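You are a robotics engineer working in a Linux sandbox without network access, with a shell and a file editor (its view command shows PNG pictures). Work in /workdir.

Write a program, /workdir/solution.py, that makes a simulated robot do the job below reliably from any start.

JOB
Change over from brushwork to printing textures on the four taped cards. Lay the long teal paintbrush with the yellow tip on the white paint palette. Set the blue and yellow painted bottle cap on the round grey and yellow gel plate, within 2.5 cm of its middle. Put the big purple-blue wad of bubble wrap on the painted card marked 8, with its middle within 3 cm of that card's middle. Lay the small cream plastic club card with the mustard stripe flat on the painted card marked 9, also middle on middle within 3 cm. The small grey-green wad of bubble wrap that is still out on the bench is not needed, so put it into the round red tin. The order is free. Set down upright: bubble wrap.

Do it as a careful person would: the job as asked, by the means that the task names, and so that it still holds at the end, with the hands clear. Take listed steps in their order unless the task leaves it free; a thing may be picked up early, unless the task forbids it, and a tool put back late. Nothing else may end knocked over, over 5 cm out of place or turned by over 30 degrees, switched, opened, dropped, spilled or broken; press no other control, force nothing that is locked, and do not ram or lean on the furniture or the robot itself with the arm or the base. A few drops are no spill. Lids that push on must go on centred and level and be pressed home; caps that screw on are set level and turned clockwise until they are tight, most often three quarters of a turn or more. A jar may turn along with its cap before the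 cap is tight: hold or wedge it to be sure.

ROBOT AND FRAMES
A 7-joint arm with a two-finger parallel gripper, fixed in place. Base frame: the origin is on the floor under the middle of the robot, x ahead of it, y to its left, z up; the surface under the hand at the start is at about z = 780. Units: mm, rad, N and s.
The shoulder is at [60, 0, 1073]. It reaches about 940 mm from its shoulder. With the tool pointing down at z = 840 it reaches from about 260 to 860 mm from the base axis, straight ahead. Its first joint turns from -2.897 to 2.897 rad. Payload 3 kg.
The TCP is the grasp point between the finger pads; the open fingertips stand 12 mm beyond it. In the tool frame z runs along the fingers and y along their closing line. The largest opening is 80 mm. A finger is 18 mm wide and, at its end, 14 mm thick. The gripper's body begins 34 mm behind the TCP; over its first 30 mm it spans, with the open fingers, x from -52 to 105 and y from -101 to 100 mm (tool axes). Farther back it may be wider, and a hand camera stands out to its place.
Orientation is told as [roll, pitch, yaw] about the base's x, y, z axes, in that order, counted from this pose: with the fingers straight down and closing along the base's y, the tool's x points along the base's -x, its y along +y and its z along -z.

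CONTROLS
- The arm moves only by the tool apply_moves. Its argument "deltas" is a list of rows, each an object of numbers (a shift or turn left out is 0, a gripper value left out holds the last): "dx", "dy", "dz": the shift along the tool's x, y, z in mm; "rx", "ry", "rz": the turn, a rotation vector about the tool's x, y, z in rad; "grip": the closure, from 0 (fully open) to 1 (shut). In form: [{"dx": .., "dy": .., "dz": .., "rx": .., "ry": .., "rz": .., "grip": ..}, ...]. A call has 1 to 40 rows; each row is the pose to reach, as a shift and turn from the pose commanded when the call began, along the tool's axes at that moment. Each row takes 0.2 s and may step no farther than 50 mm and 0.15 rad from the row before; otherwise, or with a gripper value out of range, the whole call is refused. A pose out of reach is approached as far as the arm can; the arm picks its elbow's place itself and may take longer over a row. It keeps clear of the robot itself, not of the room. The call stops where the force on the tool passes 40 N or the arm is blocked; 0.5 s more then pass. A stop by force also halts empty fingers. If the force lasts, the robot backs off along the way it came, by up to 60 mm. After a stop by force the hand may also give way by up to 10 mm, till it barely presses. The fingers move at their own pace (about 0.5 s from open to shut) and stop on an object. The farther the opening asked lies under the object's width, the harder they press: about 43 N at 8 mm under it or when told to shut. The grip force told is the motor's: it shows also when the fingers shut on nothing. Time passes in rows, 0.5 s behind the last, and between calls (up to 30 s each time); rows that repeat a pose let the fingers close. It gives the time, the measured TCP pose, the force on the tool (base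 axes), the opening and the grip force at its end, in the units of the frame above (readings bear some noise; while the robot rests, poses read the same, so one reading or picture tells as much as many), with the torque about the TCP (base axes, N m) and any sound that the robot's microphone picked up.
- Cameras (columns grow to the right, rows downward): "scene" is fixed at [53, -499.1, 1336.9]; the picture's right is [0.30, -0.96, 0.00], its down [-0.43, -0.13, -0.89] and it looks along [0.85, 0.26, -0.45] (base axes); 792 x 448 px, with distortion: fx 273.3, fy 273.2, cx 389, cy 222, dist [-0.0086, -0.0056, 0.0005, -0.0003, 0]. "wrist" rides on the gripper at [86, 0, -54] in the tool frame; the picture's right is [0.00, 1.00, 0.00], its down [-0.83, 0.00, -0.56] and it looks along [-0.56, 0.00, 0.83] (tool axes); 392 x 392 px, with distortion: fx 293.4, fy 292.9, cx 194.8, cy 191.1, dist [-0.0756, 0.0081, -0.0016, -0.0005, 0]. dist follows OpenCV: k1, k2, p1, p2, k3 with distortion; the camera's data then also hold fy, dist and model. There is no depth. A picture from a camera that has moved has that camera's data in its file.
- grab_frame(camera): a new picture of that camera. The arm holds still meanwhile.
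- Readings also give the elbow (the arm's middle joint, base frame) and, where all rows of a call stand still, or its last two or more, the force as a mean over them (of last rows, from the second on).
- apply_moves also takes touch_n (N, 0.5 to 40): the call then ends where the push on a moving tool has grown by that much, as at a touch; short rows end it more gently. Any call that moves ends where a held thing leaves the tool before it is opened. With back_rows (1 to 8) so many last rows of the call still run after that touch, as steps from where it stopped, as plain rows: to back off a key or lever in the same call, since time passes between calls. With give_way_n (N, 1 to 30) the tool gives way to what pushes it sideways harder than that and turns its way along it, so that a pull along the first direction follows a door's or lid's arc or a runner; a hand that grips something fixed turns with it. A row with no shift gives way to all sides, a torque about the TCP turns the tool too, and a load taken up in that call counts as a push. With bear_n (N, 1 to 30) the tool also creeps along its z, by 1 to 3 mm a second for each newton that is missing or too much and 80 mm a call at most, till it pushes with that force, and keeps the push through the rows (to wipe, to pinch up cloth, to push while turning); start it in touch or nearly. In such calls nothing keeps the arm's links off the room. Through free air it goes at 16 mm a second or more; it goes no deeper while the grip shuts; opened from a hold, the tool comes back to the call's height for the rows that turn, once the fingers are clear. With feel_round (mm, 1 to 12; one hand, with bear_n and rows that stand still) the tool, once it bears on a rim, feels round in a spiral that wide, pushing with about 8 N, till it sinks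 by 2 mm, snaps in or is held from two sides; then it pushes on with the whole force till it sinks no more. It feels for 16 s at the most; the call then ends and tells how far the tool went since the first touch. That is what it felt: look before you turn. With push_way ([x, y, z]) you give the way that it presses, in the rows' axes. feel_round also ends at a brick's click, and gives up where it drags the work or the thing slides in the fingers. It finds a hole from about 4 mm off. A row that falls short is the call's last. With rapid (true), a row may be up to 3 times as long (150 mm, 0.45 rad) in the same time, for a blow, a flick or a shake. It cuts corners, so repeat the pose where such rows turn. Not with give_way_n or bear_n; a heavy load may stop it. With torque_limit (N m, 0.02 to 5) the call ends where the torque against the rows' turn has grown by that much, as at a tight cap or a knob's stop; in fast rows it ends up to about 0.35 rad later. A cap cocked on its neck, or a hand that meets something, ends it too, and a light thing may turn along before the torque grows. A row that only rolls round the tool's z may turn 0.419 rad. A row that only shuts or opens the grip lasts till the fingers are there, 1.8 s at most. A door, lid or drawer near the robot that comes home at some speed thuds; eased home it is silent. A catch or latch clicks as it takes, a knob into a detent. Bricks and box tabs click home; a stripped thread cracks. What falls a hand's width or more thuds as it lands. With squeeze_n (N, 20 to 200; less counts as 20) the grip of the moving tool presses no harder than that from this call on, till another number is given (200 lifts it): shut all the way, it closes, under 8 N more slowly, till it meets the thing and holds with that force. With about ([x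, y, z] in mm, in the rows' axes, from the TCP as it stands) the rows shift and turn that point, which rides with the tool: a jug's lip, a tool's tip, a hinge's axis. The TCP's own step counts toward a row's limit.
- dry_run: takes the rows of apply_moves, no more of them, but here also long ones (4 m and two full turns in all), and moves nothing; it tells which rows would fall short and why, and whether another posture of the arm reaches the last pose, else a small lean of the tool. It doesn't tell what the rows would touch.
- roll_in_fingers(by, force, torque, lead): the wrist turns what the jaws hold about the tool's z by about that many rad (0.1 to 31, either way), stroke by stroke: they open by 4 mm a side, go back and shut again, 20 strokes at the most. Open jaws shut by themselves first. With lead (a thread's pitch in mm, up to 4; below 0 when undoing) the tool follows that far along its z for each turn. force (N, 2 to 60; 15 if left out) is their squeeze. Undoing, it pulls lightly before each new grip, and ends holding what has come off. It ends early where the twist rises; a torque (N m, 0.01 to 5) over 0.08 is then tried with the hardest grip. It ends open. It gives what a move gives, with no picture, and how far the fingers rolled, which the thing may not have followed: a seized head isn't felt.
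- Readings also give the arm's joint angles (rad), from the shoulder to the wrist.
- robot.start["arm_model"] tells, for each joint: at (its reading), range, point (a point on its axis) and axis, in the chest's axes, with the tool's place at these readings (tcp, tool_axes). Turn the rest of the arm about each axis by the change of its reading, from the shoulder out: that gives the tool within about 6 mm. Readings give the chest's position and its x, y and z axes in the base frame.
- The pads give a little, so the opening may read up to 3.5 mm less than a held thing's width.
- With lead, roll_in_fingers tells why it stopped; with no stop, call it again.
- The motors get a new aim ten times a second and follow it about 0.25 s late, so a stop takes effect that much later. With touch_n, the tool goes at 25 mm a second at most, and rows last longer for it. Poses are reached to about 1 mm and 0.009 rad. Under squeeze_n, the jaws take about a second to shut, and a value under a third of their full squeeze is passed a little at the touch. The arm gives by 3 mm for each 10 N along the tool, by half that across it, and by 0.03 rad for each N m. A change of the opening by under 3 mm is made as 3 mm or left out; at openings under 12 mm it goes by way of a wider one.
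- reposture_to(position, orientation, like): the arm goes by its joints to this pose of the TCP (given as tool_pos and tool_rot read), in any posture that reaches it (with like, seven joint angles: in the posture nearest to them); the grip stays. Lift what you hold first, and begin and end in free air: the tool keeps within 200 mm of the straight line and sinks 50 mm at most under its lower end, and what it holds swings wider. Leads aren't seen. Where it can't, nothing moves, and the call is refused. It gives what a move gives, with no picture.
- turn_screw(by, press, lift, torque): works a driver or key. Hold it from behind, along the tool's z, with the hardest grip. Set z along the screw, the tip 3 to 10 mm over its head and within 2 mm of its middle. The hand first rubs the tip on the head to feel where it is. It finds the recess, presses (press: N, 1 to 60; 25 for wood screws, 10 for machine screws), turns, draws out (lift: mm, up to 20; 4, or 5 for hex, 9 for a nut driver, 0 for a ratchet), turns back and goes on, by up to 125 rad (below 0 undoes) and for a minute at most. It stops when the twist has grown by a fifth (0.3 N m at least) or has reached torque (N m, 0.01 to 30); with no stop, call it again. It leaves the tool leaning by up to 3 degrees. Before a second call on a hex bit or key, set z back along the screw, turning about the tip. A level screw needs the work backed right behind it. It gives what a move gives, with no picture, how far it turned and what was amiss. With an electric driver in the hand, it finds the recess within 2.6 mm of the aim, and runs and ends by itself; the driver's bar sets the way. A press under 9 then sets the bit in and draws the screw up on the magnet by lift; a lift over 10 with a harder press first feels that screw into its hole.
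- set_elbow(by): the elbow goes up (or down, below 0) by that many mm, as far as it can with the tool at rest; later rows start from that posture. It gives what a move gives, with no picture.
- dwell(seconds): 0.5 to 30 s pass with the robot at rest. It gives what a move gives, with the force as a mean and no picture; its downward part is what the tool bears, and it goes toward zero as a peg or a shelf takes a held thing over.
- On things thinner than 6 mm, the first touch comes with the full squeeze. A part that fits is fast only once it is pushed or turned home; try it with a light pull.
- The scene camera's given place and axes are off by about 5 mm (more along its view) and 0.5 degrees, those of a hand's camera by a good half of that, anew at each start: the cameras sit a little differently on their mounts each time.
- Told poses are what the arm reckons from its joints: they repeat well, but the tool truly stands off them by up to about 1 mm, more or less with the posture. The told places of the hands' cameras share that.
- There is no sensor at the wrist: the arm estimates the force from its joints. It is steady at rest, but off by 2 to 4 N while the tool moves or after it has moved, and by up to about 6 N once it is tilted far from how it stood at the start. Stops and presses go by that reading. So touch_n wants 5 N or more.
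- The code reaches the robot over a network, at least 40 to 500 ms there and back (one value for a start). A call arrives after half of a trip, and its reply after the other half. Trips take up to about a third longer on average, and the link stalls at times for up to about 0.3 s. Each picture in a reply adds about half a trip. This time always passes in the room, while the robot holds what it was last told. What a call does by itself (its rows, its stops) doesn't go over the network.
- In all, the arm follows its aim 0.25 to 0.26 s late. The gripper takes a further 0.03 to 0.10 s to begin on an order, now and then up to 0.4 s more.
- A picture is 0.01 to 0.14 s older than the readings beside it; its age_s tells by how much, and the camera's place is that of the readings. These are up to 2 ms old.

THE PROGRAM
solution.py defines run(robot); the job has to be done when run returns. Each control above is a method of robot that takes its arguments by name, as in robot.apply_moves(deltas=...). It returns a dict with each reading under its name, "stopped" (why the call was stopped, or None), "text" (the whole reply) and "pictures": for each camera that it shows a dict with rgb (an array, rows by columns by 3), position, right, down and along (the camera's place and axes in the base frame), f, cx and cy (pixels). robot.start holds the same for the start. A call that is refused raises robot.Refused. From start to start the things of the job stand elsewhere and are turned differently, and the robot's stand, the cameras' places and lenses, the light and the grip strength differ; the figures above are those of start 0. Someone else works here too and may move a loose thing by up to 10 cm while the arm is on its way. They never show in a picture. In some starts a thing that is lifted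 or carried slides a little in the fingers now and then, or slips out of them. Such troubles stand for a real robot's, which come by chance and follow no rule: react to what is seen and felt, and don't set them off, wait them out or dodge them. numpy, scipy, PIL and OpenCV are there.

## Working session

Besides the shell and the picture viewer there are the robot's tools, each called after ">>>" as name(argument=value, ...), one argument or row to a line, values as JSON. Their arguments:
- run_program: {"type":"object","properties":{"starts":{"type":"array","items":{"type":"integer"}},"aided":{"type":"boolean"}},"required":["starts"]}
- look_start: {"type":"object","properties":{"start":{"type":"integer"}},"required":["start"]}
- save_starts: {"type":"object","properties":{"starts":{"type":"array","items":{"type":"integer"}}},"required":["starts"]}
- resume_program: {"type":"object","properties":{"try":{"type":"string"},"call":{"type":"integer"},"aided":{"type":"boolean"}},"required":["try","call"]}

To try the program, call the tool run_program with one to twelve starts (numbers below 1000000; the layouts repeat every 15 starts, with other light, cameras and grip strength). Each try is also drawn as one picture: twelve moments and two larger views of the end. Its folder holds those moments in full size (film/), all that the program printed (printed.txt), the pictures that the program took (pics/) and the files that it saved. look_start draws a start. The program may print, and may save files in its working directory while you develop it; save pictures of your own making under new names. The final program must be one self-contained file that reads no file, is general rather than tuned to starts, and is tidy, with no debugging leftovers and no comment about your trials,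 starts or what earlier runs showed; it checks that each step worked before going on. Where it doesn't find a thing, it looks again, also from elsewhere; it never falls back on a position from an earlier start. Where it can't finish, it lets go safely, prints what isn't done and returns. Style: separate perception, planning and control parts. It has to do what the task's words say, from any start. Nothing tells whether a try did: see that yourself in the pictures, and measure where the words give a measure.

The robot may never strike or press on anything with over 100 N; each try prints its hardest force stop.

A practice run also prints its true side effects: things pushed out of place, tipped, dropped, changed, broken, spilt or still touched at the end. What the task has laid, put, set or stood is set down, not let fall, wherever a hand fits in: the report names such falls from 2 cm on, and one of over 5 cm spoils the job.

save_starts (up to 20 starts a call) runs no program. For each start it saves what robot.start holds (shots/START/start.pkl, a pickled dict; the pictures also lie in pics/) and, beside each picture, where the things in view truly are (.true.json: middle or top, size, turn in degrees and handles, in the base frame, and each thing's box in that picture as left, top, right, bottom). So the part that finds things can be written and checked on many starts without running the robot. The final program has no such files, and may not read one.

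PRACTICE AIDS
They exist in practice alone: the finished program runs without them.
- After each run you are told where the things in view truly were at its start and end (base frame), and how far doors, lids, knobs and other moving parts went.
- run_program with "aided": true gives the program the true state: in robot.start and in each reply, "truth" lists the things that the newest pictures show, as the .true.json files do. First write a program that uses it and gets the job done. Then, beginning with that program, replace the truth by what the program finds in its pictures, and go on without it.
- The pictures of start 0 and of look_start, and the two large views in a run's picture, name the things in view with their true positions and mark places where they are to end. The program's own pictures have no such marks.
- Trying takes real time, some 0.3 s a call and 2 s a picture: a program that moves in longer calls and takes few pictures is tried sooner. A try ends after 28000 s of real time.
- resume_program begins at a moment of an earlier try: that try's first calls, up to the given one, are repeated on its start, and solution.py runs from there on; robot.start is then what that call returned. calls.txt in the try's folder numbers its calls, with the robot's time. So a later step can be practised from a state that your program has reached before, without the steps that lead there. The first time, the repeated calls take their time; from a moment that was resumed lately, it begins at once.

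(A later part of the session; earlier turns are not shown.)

```bash
cd /workdir; cat src/f_job.py
```

```text
# ======================================================================== the job

SURVEY_SPOTS = np.array([(330, -220), (330, 40), (330, 300), (330, 550), (545, 480), (545, 250), (545, 20),
                         (545, -210), (760, -130), (760, 110), (760, 350)])
SLANTED_SPOTS = np.array([(740, 250), (740, 0)])
LOOK_DISTANCE = 400.0
HOVER = 85.0
ROUNDS, ATTEMPTS = 3, 3


class Scout:
    """Takes the hand camera where it is needed, and keeps what it has found."""

    def __init__(self, arm):
        self.arm, self.level = arm, ROUGH_LEVEL
        self.mount, self.gains, self.backdrop = np.zeros(6), np.ones(3, np.float32), None
        self.things, self.hints, self.points, self.doubted = {}, {}, np.zeros((0, 3)), []
        self.surveys = 0

    def view(self):
        view = self.arm.picture().correct(self.mount)
        view.gains = self.gains
        return view

    def aim(self, spot, slant=0.0, yaws=ALL_ROUND):
        target = np.array([spot[0], spot[1], self.level])
        self.arm.travel(viewpoint(self.arm.kinematics, self.arm.joints, target, LOOK_DISTANCE, slant, yaws))

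    def find(self, kind, look, middle, reach):
        last = self.things.get(kind)
        if kind in WADS:
            return find_wad(kind, look, middle, reach, last, self.backdrop, self.things.get(TIN))
        return find_flat(kind, look, middle, reach, last)

    def note(self, kind, thing):
        """Keeps a sighting of a thing, or that it was not seen."""
        self.things.pop(kind, None)
        self.hints.pop(kind, None)
        if thing:
            self.things[kind], self.hints[kind] = thing, thing.foot
        return thing

    def expect(self, kind, place):
        """Keeps where to look first for a thing that the hand has moved."""
        self.note(kind, None)
        self.hints[kind] = place

    def survey(self, kinds):
        """Looks over the whole bench, each time from other places, and notes where the things are."""
        offset = 70 * level_way(2.4 * self.surveys)[:2] * (self.surveys > 0)
        self.surveys += 1
        views = []
        for spots, slant in ((SURVEY_SPOTS, 0.0), (SLANTED_SPOTS, 0.6)):
            for spot in spots:
                self.aim(spot + offset, slant)
                views.append(self.view())
        if self.backdrop is None:
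            self.learn(views)
        for kind in sorted(kinds, key=lambda kind: kind in WADS):
            self.note(kind, self.find(kind, Look(views, self.level), BENCH_MIDDLE + 5 * UP, BENCH_REACH))

    def learn(self, views):
        """Takes the camera's mount and colours, and the bench's level and looks, from the first survey."""
        self.mount, self.level = calibrate(views)
        self.arm.level, self.gains = self.level, white_balance(views)
        for view in views:
            view.gains = self.gains
        self.backdrop = Backdrop(Look(views, self.level))

    def scan(self, spot, slant=0.0):
        """A picture from over the spot, and four from round that place."""
        self.aim(spot, slant)
        middle, views = self.arm.pose, [self.view()]
        for heading in np.radians([45, 135, 225, 315]):
            self.arm.follow(middle.shifted(52 * level_way(heading)))
            views.append(self.view())
        return Look(views, self.level)

    def locate(self, kind):
        """Finds a thing from close by, and gives it with the pictures of its surroundings."""
        for slant in (0.0, 0.0, 0.3, 0.0):
            if kind not in self.hints:
                self.survey([kind])
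            if kind in self.hints:
                spot = self.hints[kind]
                look = self.scan(spot, slant)
                thing = self.note(kind, self.find(kind, look, spot, 170))
                if thing and apart(thing.foot, spot) < 45:
                    return thing, look
        raise Trouble(f"the {kind.name} was not found")

    def sees(self, thing, look=None):
        """Whether a look, or else a new picture from where the hand is, shows the thing as it stood."""
        fresh = self.find(thing.kind, look or Look([self.view()], self.level), thing.foot, 60)
        return fresh is not None and apart(fresh.foot, thing.foot) < IN_PLACE and fresh.toppled == thing.toppled

    def confirm(self, thing):
        """Raises if a thing seems to have been moved, unless that doubt has proved groundless before."""
        groundless = any(old.kind is thing.kind and apart(old.foot, thing.foot) < 4 for old in self.doubted)
        if not groundless and not self.sees(thing):
            self.doubted.append(thing)
            raise Trouble(f"the {thing.kind.name} is no longer seen where it stood")

    def surroundings(self, place, look, ignored, clutter=np.zeros((0, 3))):
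        """What stands round a place, from the pictures and from what is known."""
        kept = ~look.views[0].shows(self.points, 45) & (self.points[:, 2] > self.level + 30)
        self.points = np.vstack([self.points[kept], raised_points(look.views, self.level)])
        for thing in self.things.values():
            if thing.kind is not TIN:
                on_it = (thing.beyond(self.points) < 12) & (self.points[:, 2] < thing.top[2] + 14)
                self.points = self.points[~on_it]
        known = [thing for thing in self.things.values() if thing.kind not in ignored]
        return Surroundings(Grid.around(place, 240, 3.0), self.level, np.vstack([self.points, clutter]), known)


class Task:
    """Moves one thing to its goal."""
    kind = goal_kind = None
    opening = release = WIDE_OPEN
    tolerance = 0.0

    def __init__(self, arm, scout):
        self.arm, self.scout = arm, scout
        self.missed, self.has_fallen = [], False
        self.trouble = "it was not begun"

    def work(self):
        """Tries till the thing is seen in its place, or the attempts are used up."""
        for _ in range(ATTEMPTS):
            try:
                self.attempt()
                self.trouble = None
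                return
            except Trouble as trouble:
                self.trouble = str(trouble)
                print(f"{self.kind.name}: {trouble}")

    def recheck(self):
        """Looks whether a finished step still holds."""
        try:
            if not self.is_done(self.scout.locate(self.kind)[0], self.scout.things[self.goal_kind]):
                raise Trouble("it is no longer in its place")
        except Trouble as trouble:
            self.trouble = str(trouble)

    def is_done(self, thing, goal):
        return apart(thing.foot, goal.foot) < self.tolerance and not self.has_fallen

    def attempt(self):
        goal, look = self.scout.locate(self.goal_kind)
        puts = self.feasible(*self.puts(goal, look), self.release)
        thing, look = self.ready(goal)
        if self.is_done(thing, goal):
            return
        takes = self.feasible(*self.takes(thing, look), self.opening)
        self.carry(thing, takes, puts, goal.top, goal if self.goal_kind is TIN else None)
        thing, look = self.scout.locate(self.kind)
        if not (self.is_done(thing, goal) and self.scout.sees(goal, look)):
            raise Trouble("it does not lie as it should")

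    def ready(self, goal):
        """Finds the thing and sees to it that it can be taken."""
        return self.scout.locate(self.kind)

    def feasible(self, options, surroundings, opening):
        return feasible(options, self.arm.kinematics, surroundings, opening)

    def carry(self, thing, takes, puts, place, tin=None):
        """Takes the thing and puts it at a place, rather not by a grip that has missed before."""
        for take in takes:
            take.cost += 0.4 * sum(abs(closing @ take.poses[0].turn[:, 1]) > 0.9 for closing in self.missed)
        take, put = best_pair(takes, puts)
        try:
            self.fetch(thing, take)
            self.arm.travel(overhead(self.arm.kinematics, put.poses[0], self.scout.level)[0])
            if tin and rim_shift(tin, self.scout.view()) > IN_PLACE:
                raise Trouble("the tin has been moved")
            self.arm.follow(put.poses[0].shifted(HOVER * UP), step=25)
            self.put(put.poses)
            self.scout.expect(self.kind, place)
            self.has_fallen = False
        except Dropped:
            self.scout.expect(self.kind, self.arm.pose.at_height(self.scout.level).place)
            self.has_fallen = True
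            raise
        finally:
            self.clear_hand(take)

    def fetch(self, thing, take):
        self.arm.travel(take.poses[0].shifted(HOVER * UP))
        self.scout.confirm(thing)
        self.arm.open_to(self.opening)
        self.missed.append(take.poses[0].turn[:, 1])
        self.take(take.poses)
        self.missed.clear()

    def clear_hand(self, take):
        """Sets down what is still held where it was taken, and lifts the open hand away."""
        if self.arm.loaded:
            with contextlib.suppress(Trouble):
                self.arm.travel(take.poses[0].shifted(HOVER * UP))
            with contextlib.suppress(Trouble):
                self.arm.feel_down(self.arm.pose.at_height(take.poses[0].place[2]), 3)
        self.arm.let_go(max(self.arm.opening, self.release))
        self.arm.rise()
        self.arm.open_to(WIDE_OPEN)

    def lift(self):
        self.arm.loaded = True
        self.arm.shift(60 * UP, step=12)

    def leave(self):
        self.arm.let_go(self.release)
        self.arm.shift(70 * UP, step=14)


class PinchTask(Task):
    """A low, rigid thing is taken with the fingertips just over the surface."""

    def takes(self, thing, look):
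        clutter = self.scout.backdrop.clutter(look, thing)
        return self.grips(thing), self.scout.surroundings(thing.foot, look, [self.kind], clutter)

    def puts(self, goal, look):
        return self.rests(goal), self.scout.surroundings(goal.foot, look, [self.kind, self.goal_kind])

    def take(self, poses):
        touch = self.arm.feel_down(poses[0], 8)
        if touch is not None and touch > 3:
            raise Trouble("the fingers did not come down beside it")
        self.arm.shift(2 * UP)
        self.arm.shut(25)
        if abs(self.arm.opening - self.kind.width + 1.5) > 3.5:
            self.arm.open_to(self.opening)
            raise Trouble("the fingers did not close on it")
        self.lift()

    def put(self, poses):
        if self.arm.feel_down(poses[0], 8) is None:
            raise Trouble("nothing bears it")
        self.arm.shift(0.8 * UP)
        self.leave()


class BrushTask(PinchTask):
    kind, goal_kind, opening, release, tolerance = BRUSH, PALETTE, 32.0, 17.0, 35.0

    def grips(self, brush):
        return pinches(brush.foot, brush.heading + np.array([0, np.pi]), pitches(-16, 16))

    def rests(self, palette):
        return [option for askew in (0, 0.2, -0.2) for option in
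                pinches(palette.top, palette.heading + askew + np.array([0, np.pi]), pitches(-16, 16), abs(askew))]


class CapTask(PinchTask):
    kind, goal_kind, opening, release, tolerance = CAP, GEL_PLATE, 45.0, 41.0, 21.0
    tilts = np.radians([-24, -16, -8, 0, 8, 16, 24, 30, 36, 41])

    def grips(self, cap):
        return pinches(cap.foot, ALL_ROUND, self.tilts)

    def rests(self, plate):
        return [option for spot, off in spots_around(plate.top, [9, 15])
                for option in pinches(spot, ALL_ROUND, self.tilts, (off / 25) ** 2)]


class WadTask(Task):
    """A soft wad is clasped over its middle with an upright hand, so that it stays upright."""
    grip_height = lying_grip_height = 0.0

    def is_done(self, wad, goal):
        return super().is_done(wad, goal) and not wad.toppled

    def takes(self, wad, look):
        options = clasps(wad.foot + self.grip_height * UP, pitches(-16, 16))
        return options, self.scout.surroundings(wad.foot, look, [self.kind])

    def ready(self, goal):
        for _ in range(4):
            wad, look = self.scout.locate(self.kind)
            if not wad.toppled or self.is_done(wad, goal):
                return wad, look
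            self.stand_up(wad, look, self.standing_place(goal))
        raise Trouble("it does not stand up")

    def stand_up(self, wad, look, place):
        """Stands a toppled wad up at a place; one that the leaning hand can't get at is only turned."""
        here = self.scout.surroundings(wad.foot, look, [self.kind])
        there = self.scout.surroundings(place, self.scout.scan(place), [self.kind])
        takes = self.feasible(self.tip_grips(wad), here, self.opening)
        puts = [Option([Pose(place + self.grip_height * UP, hand_turn(yaw, pitch))], 0, 2 * (pitch + 0.7))
                for yaw in ALL_ROUND for pitch in pitches(-40, -32)]
        if not takes:
            grips = [grip for heading in ALL_ROUND for grip in self.tip_grips(Thing(self.kind, place, heading))]
            handy = best(self.feasible(grips, there, self.opening)).poses[0].turn[:, 2]
            takes = self.feasible(self.waist_grips(wad), here, self.opening)
            puts = self.waist_grips(Thing(self.kind, place, np.arctan2(-handy[1], -handy[0])))
        self.carry(wad, takes, self.feasible(puts, there, self.release), place)

    def tip_grips(self, wad):
        """The hand leans over a toppled wad's tip, so that it can swing through a right angle."""
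        place = (wad.foot + (self.grip_height - self.kind.height / 2) * level_way(wad.heading)
                 + self.lying_grip_height * UP)
        return [Option([Pose(place, hand_turn(wad.heading, pitch))], 0, 2 * (1 - pitch))
                for pitch in np.radians([44, 49, 54])]

    def waist_grips(self, wad):
        place = wad.foot + self.lying_grip_height * UP
        return [Option([Pose(place, hand_turn(wad.heading + turn))], turn) for turn in (0, np.pi)]

    def take(self, poses):
        if self.arm.follow(poses[0], step=5, touch_n=6):
            raise Trouble("the fingers came down on it")
        for _ in range(6):
            before = self.arm.opening
            self.arm.shut(20)
            if before - self.arm.opening < 1:
                break
        if self.arm.opening < 5:
            self.arm.open_to(self.opening)
            raise Trouble("the fingers did not close on it")
        self.lift()

    def put(self, poses):
        self.arm.feel_down(poses[0], 1.5, force=5)
        self.leave()


class BigWadTask(WadTask):
    kind, goal_kind, tolerance = BIG_WAD, CARD_8, 24.0
    grip_height, lying_grip_height = 53.0, 25.0

    def puts(self, card, look):
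        options = [option for spot, off in spots_around(card.top, [10])
                   for option in clasps(spot + self.grip_height * UP, pitches(-16, 16), off / 40)]
        return options, self.scout.surroundings(card.foot, look, [self.kind, self.goal_kind])

    def standing_place(self, card):
        return card.top


class SmallWadTask(WadTask):
    kind, goal_kind, opening, release, tolerance = SMALL_WAD, TIN, 64.0, 46.0, 62.0
    grip_height, lying_grip_height = 52.0, 18.0
    stood_at = None

    def is_done(self, wad, tin):
        return apart(wad.foot, tin.foot) < self.tolerance

    def takes(self, wad, look):
        self.stood_at = wad.foot
        return super().takes(wad, look)

    def puts(self, tin, look):
        surroundings = self.scout.surroundings(tin.foot, look, [self.kind], tin_contents(look, tin))
        options = []
        for spot, off in spots_around(tin.foot + 2 * UP, [12, 24]):
            crowding = max(0.0, 36 - surroundings.gap(spot + np.outer([30, 50, 65], UP)).min()) / 20
            options += clasps(spot + (self.grip_height + 2) * UP, pitches(-16, 16), crowding)
        return options, surroundings

    def standing_place(self, tin):
        return self.scout.things[self.kind].foot if self.stood_at is None else self.stood_at


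class CardTask(Task):
    """The club card is taken by its faces, with a leaning hand, and let down on the lower pad."""
    kind, goal_kind, opening, release, tolerance = CLUB_CARD, CARD_9, WEDGE_OPENING, SLIDE_OPENING, 24.0

    def is_done(self, card, goal):
        return super().is_done(card, goal) and card.foot[2] < goal.foot[2] + 6

    def takes(self, card, look):
        """The end that overhangs its support least is best; the other must first be pushed in."""
        self.scout.aim(card.foot, np.radians(48), card.heading + np.radians([-90, 90]))
        support = find_support(card, self.scout.view(), self.scout.level)
        options = []
        for end, side in itertools.product((1, -1), repeat=2):
            push = float(np.clip(-end * support * 1.7, 0, 22))
            options.append(Option(wedge_poses(card, end * level_way(card.heading), side, push), side, push / 30))
        return options, self.scout.surroundings(card.foot, look, [self.kind])

    def puts(self, card, look):
        options = [Option(laying_poses(card.top, level_way(card.heading + turn), side), side, 0.6 * abs(np.sin(turn)))
                   for turn in ALL_ROUND for side in (1, -1)]
        return options, self.scout.surroundings(card.foot, look, [self.kind, self.goal_kind])

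    def take(self, poses):
        arm = self.arm
        touch = arm.feel_down(poses[0], 6, force=5)
        if touch is None or abs(touch) > 5:
            raise Trouble("the lower finger did not come down on the bench")
        poses = [pose.shifted((touch + 0.3) * UP) for pose in poses]
        arm.follow(poses[1], step=2)
        arm.shut(20)
        arm.follow(*poses[2:], step=4)
        arm.shift(-3 * UP)
        arm.open_to(12)
        along, across = arm.pose.turn[:, 2], arm.pose.turn[:, 1]
        arm.shift(9 * along + 6 * np.sign(across[2]) * across, step=3)
        arm.shut(20)
        self.lift()

    def put(self, poses):
        arm = self.arm
        if arm.feel_down(poses[0], 10, force=5) is None:
            arm.loaded = False
            raise Dropped("there was no card in the fingers")
        arm.shift(0.5 * UP)
        arm.let_go(self.release)
        arm.follow(*poses[1:], step=4)
        arm.shift(60 * UP, step=15)


def run(robot):
    arm = Arm(robot)
    scout = Scout(arm)
    tasks = [task(arm, scout) for task in (SmallWadTask, BrushTask, BigWadTask, CapTask, CardTask)]
    with contextlib.suppress(Trouble):
        scout.survey([kind for task in tasks for kind in (task.kind, task.goal_kind)])
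    for _ in range(ROUNDS):
        for task in tasks:
            if task.trouble:
                task.work()
        for task in tasks:
            if not task.trouble:
                task.recheck()
        if not any(task.trouble for task in tasks):
            print("All five things were seen in their places.")
            return
    for task in tasks:
        if task.trouble:
            print(f"Not done: the {task.kind.name} to the {task.goal_kind.name}, since {task.trouble}.")
```

```bash
cd /workdir; cat dev/xlib.py dev/x4.py dev/off.py dev/aid.py dev/x.sh
```

```text
def print(*x): log("!!",*x)
def quick(robot):
    arm=Arm(robot); scout=Scout(arm)
    for k in NAMES:
        if NAMES[k] in TRUTH: scout.note(k,true_thing(k))
    return arm,scout
def T(kind): return true_thing(kind)
def show(kind): t=TRUTH[NAMES[kind]]; print(kind.name,t['centre'],t['yaw'],t['tilt'])
def card_to(arm,scout,place,heading,flip=False):
    task=CardTask(arm,scout); card,look=scout.locate(CLUB_CARD)
    take=best(task.feasible(*task.takes(card,look),task.opening)); task.fetch(card,take)
    poses=laying_poses(np.array(place,float),level_way(heading),take.hold*(-1 if flip else 1))
    arm.travel(poses[0].shifted(HOVER*UP)); task.put(poses); arm.open_to(80); show(CLUB_CARD)
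def drag(arm,shift,force=8,back=10):
    c=T(CLUB_CARD); way=unit(np.array(shift,float))
    pose=fingertips_on(np.array([*c.foot[:2],783.])-back*way,hand_turn(np.arctan2(way[1],way[0])))
    arm.open_to(12); arm.travel(pose.shifted(20*UP)); print('touch',arm.feel_down(pose,8))
    for part in range(6):
        arm.shift(np.array(shift)/6,step=8,bear_n=force); arm.picture(); show(CLUB_CARD)
    arm.shift(60*UP); arm.open_to(80)
def _run(robot):
    arm,scout=quick(robot)
    card_to(arm,scout,(545,-62,780),np.pi/2,True)
    scout.scan(T(CLUB_CARD).foot); show(CLUB_CARD)
    drag(arm,T(CARD_9).foot*[1,1,0]-T(CLUB_CARD).foot*[1,1,0]); scout.scan(T(CLUB_CARD).foot); show(CLUB_CARD)
import sys,pickle,time,glob,re,os
sys.path.insert(0,'/workdir/dev'); os.chdir('/workdir')
exec(''.join(open(f).read() for f in sorted(glob.glob('src/[a-f]_*.py'))))
from mont import mont
NAMES={BRUSH:'round paintbrush',CAP:'large painted bottle cap',BIG_WAD:'blue bubble wrap wad',SMALL_WAD:'green bubble wrap wad',CLUB_CARD:'plastic club card',PALETTE:'paint palette',GEL_PLATE:'round gel plate',TIN:'red scrap tin',CARD_8:'number 8 card',CARD_9:'number 9 card'}
KINDS={k.name:k for k in NAMES}
np.set_printoptions(suppress=True,precision=2,linewidth=170)
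def true_thing(kind,T):
    t=T.get(NAMES[kind])
    if not t: return None
    c=np.array(t.get('centre',t.get('top')),float)
    if t.get('foot_top_z'): c[2]=t['foot_top_z'][0]+(2 if kind is BRUSH else 0)
    return Thing(kind,c,np.radians(t['yaw']+(90 if kind is PALETTE else 0)))
class Rec:
    def __init__(s,d):
        s.dir=d; r=pickle.load(open(d+'/rec.pkl','rb')); s.shots=r['shots']; s.looks=r['looks']; s.start=int(d.split('start')[-1]); s._v={}
        s.mount=np.zeros(6); s.tint=np.ones(3,np.float32); c=d+'/cal.pkl'
        if os.path.exists(c): s.mount,s.level=pickle.load(open(c,'rb'))
        else: s.mount,s.level=calibrate(s.views(s.looks[0]['views'])); pickle.dump((s.mount,s.level),open(c,'wb'))
        s.tint=white_balance(s.views(s.looks[0]['views']))
        s.kin=Kinematics(pickle.load(open(f'shots/{s.start%15}/start.pkl','rb')))
    def views(s,ids):
        vs=[View(s.shots[i]['pic'],s.shots[i]['w']).correct(s.mount) for i in ids]
        for v in vs: v.gains=s.tint
        return vs
    def look(s,L): return Look(s.views(L['views']),s.level)
    def truth(s,L): return s.shots[L['views'][-1]]['truth']
    def of(s,kind,n=None): return [L for L in s.looks if L['kind']==kind.name and (n is None or len(L['views'])==n)]
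def bgr(a): return np.clip(a,0,255).astype(np.uint8)[...,::-1].copy()
def up(a): return a[::-1,::-1].copy()
def heat(a,lo,hi): return cv2.applyColorMap(np.clip((a-lo)/(hi-lo)*255,0,255).astype(np.uint8),cv2.COLORMAP_TURBO)

# ---------------- dev harness (not part of the final program)
import pickle, time, traceback
np.set_printoptions(suppress=True)
NAMES={BRUSH:'round paintbrush',CAP:'large painted bottle cap',BIG_WAD:'blue bubble wrap wad',SMALL_WAD:'green bubble wrap wad',CLUB_CARD:'plastic club card',PALETTE:'paint palette',GEL_PLATE:'round gel plate',TIN:'red scrap tin',CARD_8:'number 8 card',CARD_9:'number 9 card'}
TRUTH={}; SHOTS=[]; LOOKS=[]; _log=None
def log(*x):
    global _log
    if _log is None: _log=open('log.txt','w')
    _log.write(' '.join(str(v) for v in x)+'\n'); _log.flush()
def tr(n):
    t=TRUTH.get(n,{}); return f"{n.split()[0]}{t.get('centre')} y{t.get('yaw')} t{t.get('tilt')}"
def true_thing(kind,T=None):
    t=(T or TRUTH).get(NAMES[kind])
    if not t: return None
    c=np.array(t.get('centre',t.get('top')),float)
    if t.get('foot_top_z'): c[2]=t['foot_top_z'][0]+(2 if kind is BRUSH else 0)
    return Thing(kind,c,np.radians(t['yaw']+(90 if kind is PALETTE else 0)))
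class Proxy:
    def __init__(s,robot):
        s.r=robot; s.start=robot.start; s.Refused=robot.Refused; s.n=0; s.last=robot.start
        for t in robot.start.get('truth',[]) or []: TRUTH[t['name']]=t
    def __getattr__(s,name):
        f=getattr(s.r,name)
        def g(**k):
            s.n+=1
            o=f(**k)
            for t in o.get('truth',[]) or []:
                old=TRUTH.get(t['name']); TRUTH[t['name']]=t
                if old and old.get('centre') and (np.abs(np.array(old['centre'])-t['centre']).max()>1.5 or abs((old.get('tilt') or 0)-(t.get('tilt') or 0))>2): log('      *',tr(t['name']),'was',old['centre'])
            if name=='grab_frame':
                SHOTS.append(dict(pic=o['pictures'][k['camera']],w=s.last['width'],truth=dict(TRUTH),p=s.last['tool_pos'],rot=s.last['tool_rot'],call=s.n))
            else:
                s.last=o
                if o['tool_pos'][2]<1000 or o['stopped']: log(s.n,name[:5],o['tool_pos'],np.round(o['tool_rot'],2),'F',o['wrist_force'],'w',o['width'],o['finger_force'],{a:b for a,b in k.items() if a.endswith('_n')} or '',(o['stopped'] or '')[:60],[l for l in o['text'].split('\n') if 'sound' in l.lower() or 'heard' in l.lower()] or '')
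            return o
        return g
_picture=Arm.picture
def picture(self):
    v=_picture(self); v.index=len(SHOTS)-1; return v
Arm.picture=picture
_find=Scout.find; MERITS=[]
_convincing=convincing
def convincing(matches,*a):
    MERITS[:]=sorted(matches,key=lambda m:-m[0]); return _convincing(matches,*a)
def find(self,kind,look,middle,reach):
    truth=true_thing(kind); t0=time.process_time()
    thing=_find(self,kind,look,middle,reach)
    at=lambda m:m[1].foot if isinstance(m[1],Thing) else m[1]
    top=MERITS[0][0] if MERITS else 0; riv=max([m[0] for m in MERITS if apart(at(m),at(MERITS[0]))>30],default=0)
    LOOKS.append(dict(kind=kind.name,views=[v.index for v in look.views],middle=np.array(middle),reach=reach,thing=thing and (thing.foot,thing.heading,thing.toppled),merit=top,rival=riv))
    log('  find',kind.name,len(look.views),'m%.2f r%.2f'%(top,riv),thing and f'{thing.foot.round(1)} {np.degrees(wrapped(thing.heading)):.0f} {"TOPPLED" if thing.toppled else ""}','' if not truth else f'true {truth.foot} {np.degrees(wrapped(truth.heading)):.0f}', f'err {apart(thing.foot,truth.foot):.1f}' if thing and truth else '','t%.1f'%(time.process_time()-t0))
    return thing
Scout.find=find
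_support=find_support
def find_support(*a):
    r=_support(*a); log('  support',r); return r
_calibrate=calibrate
def calibrate(views):
    r=_calibrate(views); log('calibrate',r[0].round(4),r[1]); return r
_best_pair=best_pair
def best_pair(takes,puts):
    log('  options',len(takes),len(puts)); r=_best_pair(takes,puts)
    for o in r: log('  plan',o.poses[0].place.round(),np.degrees(Rotation.from_matrix(o.poses[0].turn@TOOL_DOWN).as_euler('xyz')).round(),'safety %.2f cost %.2f'%(o.safety,o.cost))
    return r
_follow=Arm.follow
def follow(self,*a,**k):
    r=_follow(self,*a,**k)
    if WATCH and self.pose.place[2]<WATCH and (CARDING or self.loaded): self.picture()
    return r
Arm.follow=follow
CARDING=False
_attempt=Task.attempt
def attempt(self,*a,**k):
    global CARDING
    CARDING=self.kind is CLUB_CARD
    log('==',self.kind.name,'cpu %.0f'%time.process_time()); return _attempt(self,*a,**k)
Task.attempt=attempt
_print=print
def print(*x): log('!!',*x); _print(*x)
_run=run
def run(robot):
    try: _run(Proxy(robot))
    except Exception: print(traceback.format_exc()[-900:])
    finally: pickle.dump(dict(shots=SHOTS,looks=LOOKS),open('rec.pkl','wb')); log('end cpu %.0f'%time.process_time())
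#!/bin/bash
cd /workdir; ./build.sh dev 0; echo "$2" >> solution.py; cat dev/xlib.py dev/$1.py >> solution.py; python3 -c "import solution"
```

```bash
cd /workdir; ls runs | tail -40; cat dev/rep.py; cat dev/p5.py dev/p7.py; df -h . | tail -1
```

```text
011_start21
011_start22
011_start23
011_start34
012_start17
013_start17
014_start24
014_start25
014_start26
014_start27
014_start28
014_start29
015_start21
015_start23
016_start21
016_start23
017_start21
017_start23
017_start26
017_start28
018_start30
018_start31
019_start32
019_start33
019_start35
019_start36
019_start37
019_start38
020_start39
020_start47
020_start48
020_start53
021_start39
022_start54
022_start55
022_start56
022_start57
022_start58
022_start59
023_start0
"""summary of dev runs from their logs: weakest merits, troubles"""
import sys,re,glob
for d in sys.argv[1:]:
    L=open(d+'/log.txt').read().split('\n'); out=[]
    for l in L:
        m=re.match(r'  find (.*?) (\d+) m(\S+) r(\S+) (.*)',l)
        if m:
            e=re.search(r'err (\S+)',l); n=int(m[2])
            if m[5].startswith('None') or 'TOPP' in l or (e and float(e[1])>(4 if n==5 else 8)) or (n>1 and float(m[4])>0.75*float(m[3])): out.append(re.sub(' +',' ',l)[:130])
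        elif l.startswith('!!') and 'All five' not in l or 'passed its' in l or 'left the' in l and 'w 0' in l: out.append(re.sub(' +',' ',l)[:150])
        elif 'plan' in l and float(l.split()[-3])<0.35: out.append(l)
    print('##',d,L[-2]); print('\n'.join(out))
exec(open('/workdir/dev/off.py').read())
# crops of a thing in all shots from a call on
R=Rec(sys.argv[1]); kind=KINDS[sys.argv[2]]; c0,c1=int(sys.argv[3]),int(sys.argv[4]); half=int(sys.argv[5]); ims=[]
for i,s in enumerate(R.shots):
    t=s['truth'].get(NAMES[kind])
    if t and c0<=s['call']<=c1:
        v=R.views([i])[0]; p=np.array(t['centre'],float)
        if v.shows(p[None],10)[0]:
            c=v.project(p); im=cv2.resize(cv2.getRectSubPix(bgr(v.raw*v.gains),(2*half,2*half),(float(c[0]),float(c[1]))),(240,240),interpolation=cv2.INTER_CUBIC)
            cv2.putText(im,'%d t%d'%(s['call'],t['tilt']),(2,14),0,0.5,(255,255,255),1); ims.append(im)
mont(ims[:12],4,1)
exec(open('/workdir/dev/off.py').read())
ims=[]
for d in sys.argv[1:]:
    r=Rec(d); look=r.look(r.looks[0]); g=Grid((60,-500),(1060,850),2.5)
    ims.append(up(bgr(look.mosaic(g,r.level)[0])))
mont(ims,2,1)
/dev/vda        252G  5.7G   76G   7% /
```

```bash
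cd /workdir; sed -n '/== bottle cap/,$p' runs/022_start55/log.txt | head -70; tail -5 runs/022_start55/calls.txt; cat runs/022_start55/printed.txt
```

```text
== bottle cap cpu 192
  find gel plate 5 m0.61 r-0.18 [875.5 214.3 781.6] -89  true [874. 215. 782.] -90 err 1.6 t2.3
  find bottle cap 5 m0.60 r-0.29 [331.3 200.4 781.6] -143  true [332. 199. 780.] -145 err 1.6 t1.6
  options 263 194
  plan [331. 200. 799.] [ 0. 36.  0.] safety 1.00 cost 0.19
  plan [875. 214. 804.] [   0.   36. -120.] safety 0.89 cost 0.19
227 apply [330.9, 200.0, 883.4] [-0.    0.63  0.  ] F [0.1, 1.7, 4.1] w 79.4 0.0   
  find bottle cap 1 m0.57 r-0.43 [332.5 202.1 781.6] -145  true [332. 199. 780.] -145 err 3.1 t0.3
229 apply [330.8, 199.9, 883.4] [-0.    0.63  0.  ] F [0.2, 1.9, 4.1] w 44.5 0.0   
230 apply [331.4, 200.7, 806.6] [-0.    0.63  0.  ] F [1.2, 2.2, 2.9] w 44.5 0.1 {'touch_n': 8.0}  
231 apply [331.2, 201.2, 795.5] [-0.    0.63  0.  ] F [1.6, 1.5, 4.5] w 44.5 0.0 {'touch_n': 6.0} stopped in row 18: the force on the tool changed by as much  
232 apply [331.2, 201.2, 797.8] [-0.    0.63 -0.  ] F [1.6, 2.0, 2.2] w 44.5 0.0   
      * large[332.0, 201.0, 785.0] y-145.0 t0 was [332.0, 199.0, 784.0]
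233 apply [330.9, 201.0, 797.6] [0.   0.62 0.  ] F [1.5, 2.8, 3.0] w 29.5 20.4 {'squeeze_n': 25}  
      * large[332.0, 200.0, 845.0] y-145.0 t0 was [332.0, 201.0, 785.0]
234 apply [331.3, 200.6, 857.8] [0.   0.62 0.  ] F [1.7, 3.0, 1.7] w 29.5 20.2   
      * large[333.0, 200.0, 1019.0] y-145.0 t0 was [332.0, 200.0, 845.0]
      * round[730.0, 198.0, 798.0] y171.0 t1 was [730.0, 200.0, 798.0]
      * large[825.0, 196.0, 794.0] y-165.0 t143 was [333.0, 200.0, 1019.0]
236 repos [788.2, 241.4, 1011.4] [-0.02  0.62 -1.69] F [-0.3, -1.1, -0.8] w 3.4 0.1  the held thing left the tool; the commanded pose is now the  ['heard: thud']
!! bottle cap: it slipped out of the fingers
== bottle cap cpu 209
  find gel plate 5 m0.58 r-0.14 [875.8 214.5 781.6] -89  true [874. 215. 782.] -90 err 1.9 t2.5
  find bottle cap 5 m0.19 r0.08 None true [825. 196. 778.] -165  t1.2
  find bottle cap 13 m0.20 r0.12 None true [825. 196. 778.] -165  t4.0
  find bottle cap 13 m0.21 r0.13 None true [825. 196. 778.] -165  t3.6
  find bottle cap 13 m0.25 r0.20 None true [825. 196. 778.] -165  t4.3
!! bottle cap: the bottle cap was not found
== bottle cap cpu 240
  find gel plate 5 m0.59 r-0.33 [875.7 214.3 781.6] -89  true [874. 215. 782.] -90 err 1.8 t2.2
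  find bottle cap 13 m0.20 r0.16 None true [825. 196. 778.] -165  t4.3
  find bottle cap 13 m0.23 r0.18 None true [825. 196. 778.] -165  t5.5
  find bottle cap 13 m0.21 r0.18 None true [825. 196. 778.] -165  t6.1
  find bottle cap 13 m0.20 r0.18 None true [825. 196. 778.] -165  t3.9
!! bottle cap: the bottle cap was not found
== club card cpu 281
  find card marked 9 5 m0.50 r-0.95 [ 781.4 -109.5  781.6] -90  true [ 778. -112.  782.] -90 err 4.2 t3.0
  find club card 5 m0.42 r-0.47 [431.2  90.4 797.4] -90  true [430.  87. 796.] -90 err 3.6 t1.9
  support -10.0
  options 4 36
  plan [431. 132. 804.] [  28.    0. -180.] safety 1.00 cost 0.00
  plan [ 781. -128.  844.] [40. -0.  0.] safety 1.00 cost 0.00
477 apply [430.7, 133.0, 888.8] [ 0.49 -0.   -3.13] F [-1.3, 0.3, 3.4] w 79.9 0.0   
  find club card 1 m0.18 r-0.89 [432.2  88.  797.4] -90  true [430.  87. 796.] -90 err 2.5 t0.3
479 apply [430.7, 133.0, 888.8] [ 0.49 -0.   -3.13] F [-1.2, 0.3, 3.4] w 23.9 0.0   
480 apply [431.4, 132.2, 812.4] [ 0.49 -0.   -3.13] F [-0.7, -0.8, 3.9] w 23.9 0.0 {'touch_n': 7}  
481 apply [431.0, 132.3, 803.9] [ 0.49  0.   -3.14] F [-2.0, -0.9, 4.8] w 23.9 0.1 {'touch_n': 5} stopped in row 15: the force on the tool changed by as much  
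482 apply [430.9, 124.7, 803.9] [ 0.49  0.   -3.13] F [0.0, -0.6, 3.4] w 23.9 0.0   
      * plastic[430.0, 86.0, 797.0] y-90.0 t3 was [430.0, 87.0, 797.0]
483 apply [431.2, 124.8, 806.2] [ 0.49  0.   -3.13] F [1.2, 0.0, 7.8] w 13.9 18.5 {'squeeze_n': 20}  
      * plastic[430.0, 63.0, 821.0] y-90.0 t62 was [430.0, 86.0, 797.0]
484 apply [431.0, 85.0, 863.1] [ 0.48 -0.   -3.14] F [-0.2, 0.5, 1.2] w 0.3 35.5   
      * plastic[430.0, 63.0, 818.0] y-90.0 t62 was [430.0, 63.0, 821.0]
485 apply [431.0, 85.0, 859.9] [ 0.48 -0.01 -3.14] F [-0.2, -0.6, 4.1] w 0.3 35.0   
      * plastic[430.0, 65.0, 817.0] y-90.0 t58 was [430.0, 63.0, 818.0]
486 apply [430.9, 84.9, 859.9] [ 0.48 -0.   -3.14] F [-0.7, -1.0, 3.1] w 12.3 0.1   
      * plastic[430.0, 62.0, 818.0] y-90.0 t62 was [430.0, 65.0, 817.0]
487 apply [430.9, 75.4, 854.4] [ 0.48 -0.01 -3.14] F [-0.3, 1.6, 2.4] w 12.3 0.0   
      * plastic[430.0, 57.0, 820.0] y-90.0 t62 was [430.0, 62.0, 818.0]
488 apply [430.9, 75.5, 854.4] [ 0.48 -0.   -3.14] F [-0.3, 1.7, 2.4] w 0.8 12.6 {'squeeze_n': 20}  
      * plastic[430.0, 58.0, 880.0] y-90.0 t62 was [430.0, 57.0, 820.0]
489 apply [431.0, 75.8, 914.5] [ 0.48 -0.01 -3.14] F [-1.2, -0.1, 3.2] w 0.8 12.9   
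      * plastic[430.0, 58.0, 998.0] y-90.0 t62 was [430.0, 58.0, 880.0]
      * plastic[780.0, -102.0, 1000.0] y92.0 t50 was [430.0, 58.0, 998.0]
      * plastic[782.0, -101.0, 896.0] y91.0 t50 was [780.0, -102.0, 1000.0]
492 apply [782.1, -128.1, 928.6] [ 0.7 -0.  -0. ] F [0.3, -1.3, -0.4] w 0.8 12.3   
      * plastic[782.0, -102.0, 821.0] y91.0 t50 was [782.0, -101.0, 896.0]
493 apply [782.3, -128.1, 853.3] [ 0.69  0.   -0.  ] F [-0.5, -0.1, 2.0] w 0.8 12.3 {'touch_n': 7}  
      * plastic[781.0, -102.0, 815.0] y91.0 t49 was [782.0, -102.0, 821.0]
494 apply [781.5, -128.7, 846.6] [ 0.7  -0.01  0.  ] F [1.6, -0.9, 0.7] w 0.8 12.6 {'touch_n': 5} stopped in row 13: the force on the tool changed by as much  
1311 1912.3 s grab_frame
1312 1913.3 s apply_moves
1313 1913.4 s grab_frame
1314 1915.4 s apply_moves
1315 1915.5 s grab_frame
grey-green wad: it slipped out of the fingers
bottle cap: it slipped out of the fingers
bottle cap: the bottle cap was not found
bottle cap: the bottle cap was not found
bottle cap: the bottle cap was not found
bottle cap: the bottle cap was not found
bottle cap: the bottle cap was not found
bottle cap: the bottle cap was not found
bottle cap: the bottle cap was not found
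bottle cap: the bottle cap was not found
Not done: the bottle cap to the gel plate, since the bottle cap was not found.
```

```bash
cd /workdir; cat runs/023_start0/log.txt | cut -c1-190 | tail -60; ls runs/023_start0
```

```text
18 apply [382.2, 91.8, 883.8] [0.49 0.   0.  ] F [0.5, 0.0, 1.1] w 22.8 0.0   
19 apply [382.5, 92.1, 807.1] [ 0.49  0.   -0.  ] F [2.2, 0.4, 1.7] w 22.8 0.1 {'touch_n': 7}  
20 apply [382.1, 90.9, 803.2] [ 0.49  0.   -0.  ] F [3.0, -0.2, 2.1] w 22.8 0.2 {'touch_n': 5} stopped in row 7: the force on the tool changed by as much a 
21 apply [381.9, 100.2, 803.1] [0.49 0.   0.  ] F [1.6, 0.7, 0.4] w 22.8 0.1   
22 apply [383.3, 99.5, 805.0] [0.5 0.  0. ] F [1.0, 2.0, 4.7] w 14.4 18.1 {'squeeze_n': 20}  
      * plastic[379.0, 161.0, 820.0] y-90.0 t63 was [381.0, 138.0, 797.0]
23 apply [381.1, 139.2, 861.8] [ 0.48 -0.   -0.  ] F [1.7, -0.8, -0.1] w 0.2 43.2   
      * plastic[379.0, 161.0, 818.0] y-90.0 t62 was [379.0, 161.0, 820.0]
24 apply [381.3, 138.6, 860.7] [ 0.48 -0.   -0.  ] F [1.7, -2.0, 5.1] w 0.2 42.9   
      * plastic[379.0, 159.0, 817.0] y-90.0 t58 was [379.0, 161.0, 818.0]
25 apply [381.2, 139.0, 859.4] [ 0.48 -0.   -0.  ] F [1.2, 0.9, 1.5] w 12.2 0.0   
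      * plastic[379.0, 163.0, 818.0] y-90.0 t61 was [379.0, 159.0, 817.0]
26 apply [381.0, 149.1, 853.9] [ 0.48 -0.   -0.  ] F [2.6, -0.1, 1.4] w 12.2 0.1   
      * plastic[379.0, 167.0, 819.0] y-90.0 t63 was [379.0, 163.0, 818.0]
27 apply [381.0, 148.9, 854.1] [ 0.48 -0.   -0.  ] F [2.4, -0.4, 1.4] w 0.4 43.1 {'squeeze_n': 20}  
      * plastic[380.0, 167.0, 880.0] y-90.0 t63 was [379.0, 167.0, 819.0]
28 apply [381.1, 148.6, 914.3] [ 0.48 -0.   -0.  ] F [1.0, -0.6, 0.5] w 0.4 43.0   
      * plastic[380.0, 167.0, 995.0] y-90.0 t63 was [380.0, 167.0, 880.0]
      * plastic[544.0, -70.0, 997.0] y90.0 t130 was [380.0, 167.0, 995.0]
      * plastic[543.0, -70.0, 896.0] y90.0 t130 was [544.0, -70.0, 997.0]
31 apply [544.2, -43.5, 928.5] [-0.7  0.   0. ] F [1.1, 0.1, -0.3] w 0.4 42.7   
      * plastic[544.0, -70.0, 818.0] y90.0 t130 was [543.0, -70.0, 896.0]
32 apply [546.1, -43.1, 850.2] [-0.7 -0.  -0. ] F [1.3, 1.0, -0.3] w 0.4 43.0 {'touch_n': 7}  
      * plastic[544.0, -69.0, 813.0] y90.0 t131 was [544.0, -70.0, 818.0]
33 apply [545.4, -41.9, 844.6] [-0.71  0.   -0.  ] F [2.3, 0.5, 0.1] w 0.4 43.1 {'touch_n': 5} stopped in row 12: the force on the tool changed by as much  
34 apply [544.6, -42.9, 845.4] [-0.7  0.   0. ] F [1.9, 1.5, 1.1] w 0.4 42.9   
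      * plastic[543.0, -66.0, 809.0] y90.0 t139 was [543.0, -70.0, 813.0]
35 apply [545.1, -42.7, 845.1] [-0.7  -0.01  0.  ] F [2.2, 0.0, -0.1] w 24.4 0.1   
      * plastic[543.0, -62.0, 781.0] y90.0 t180 was [543.0, -66.0, 809.0]
36 apply [545.0, -1.4, 807.0] [-0.52  0.01 -0.  ] F [0.7, 0.9, 0.8] w 24.4 0.0   
37 apply [544.4, -1.9, 867.1] [-0.52  0.01 -0.  ] F [1.6, 0.7, -0.7] w 24.4 0.1   
38 apply [544.4, -1.8, 866.8] [-0.52  0.01 -0.  ] F [1.7, 0.9, -1.0] w 80.0 0.0   
!! club card [543.0, -62.0, 781.0] 90.0 180
      * washi[373.0, 96.0, 788.0] y-102.0 t0 was [380.0, 150.0, 788.0]
!! club card [543.0, -62.0, 781.0] 90.0 180
52 apply [532.8, -62.4, 814.5] [-0.  0. -0.] F [1.6, 0.5, -0.1] w 11.9 0.1   
53 apply [532.5, -62.5, 803.3] [ 0. -0.  0.] F [1.1, 0.0, 0.9] w 11.9 0.1 {'touch_n': 8.0}  
54 apply [533.7, -62.2, 793.6] [-0.  0. -0.] F [0.9, 1.1, 0.3] w 11.9 0.0 {'touch_n': 6.0} stopped in row 17: the force on the tool changed by as much  
!! touch -1.3999999999999773
      * plastic[571.0, -62.0, 781.0] y91.0 t180 was [543.0, -62.0, 781.0]
55 apply [564.1, -61.7, 793.6] [-0. -0. -0.] F [-1.5, 2.0, 9.0] w 11.9 0.1 {'bear_n': 8}  
!! club card [571.0, -62.0, 781.0] 91.0 180
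      * plastic[593.0, -63.0, 781.0] y96.0 t180 was [571.0, -62.0, 781.0]
57 apply [593.0, -62.0, 793.6] [0. 0. 0.] F [-3.3, 0.8, 8.4] w 11.9 0.1 {'bear_n': 8}  
!! club card [593.0, -63.0, 781.0] 96.0 180
59 apply [613.9, -61.9, 794.3] [0. 0. 0.] F [0.5, 0.9, 1.7] w 12.0 0.0 {'bear_n': 8} stopped in row 4: the force on the tool passed its limit at  
!!   r=_follow(self,*a,**k)
  File "solution.py", line 1080, in follow
    return any(self.call(self.robot.apply_moves, deltas=[self.row(pose) for pose in way[first:first + 40]],
                         **options) for first in range(0, len(way), 40))
  File "solution.py", line 1080, in <genexpr>
    return any(self.call(self.robot.apply_moves, deltas=[self.row(pose) for pose in way[first:first + 40]],
               ~~~~~~~~~^^^^^^^^^^^^^^^^^^^^^^^^^^^^^^^^^^^^^^^^^^^^^^^^^^^^^^^^^^^^^^^^^^^^^^^^^^^^^^^^^^^
                         **options) for first in range(0, len(way), 40))
                         ^^^^^^^^^^
  File "solution.py", line 1063, in call
    raise Trouble(f"the arm was stopped: {stop}")
<run_path>.Trouble: the arm was stopped: stopped in row 4: the force on the tool passed its limit at 40 N (the readings are from after the stop); the commanded pose is now the measured one

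end cpu 9
calls.txt
film
film.png
log.txt
pics
printed.txt
rec.pkl
solution.py
```

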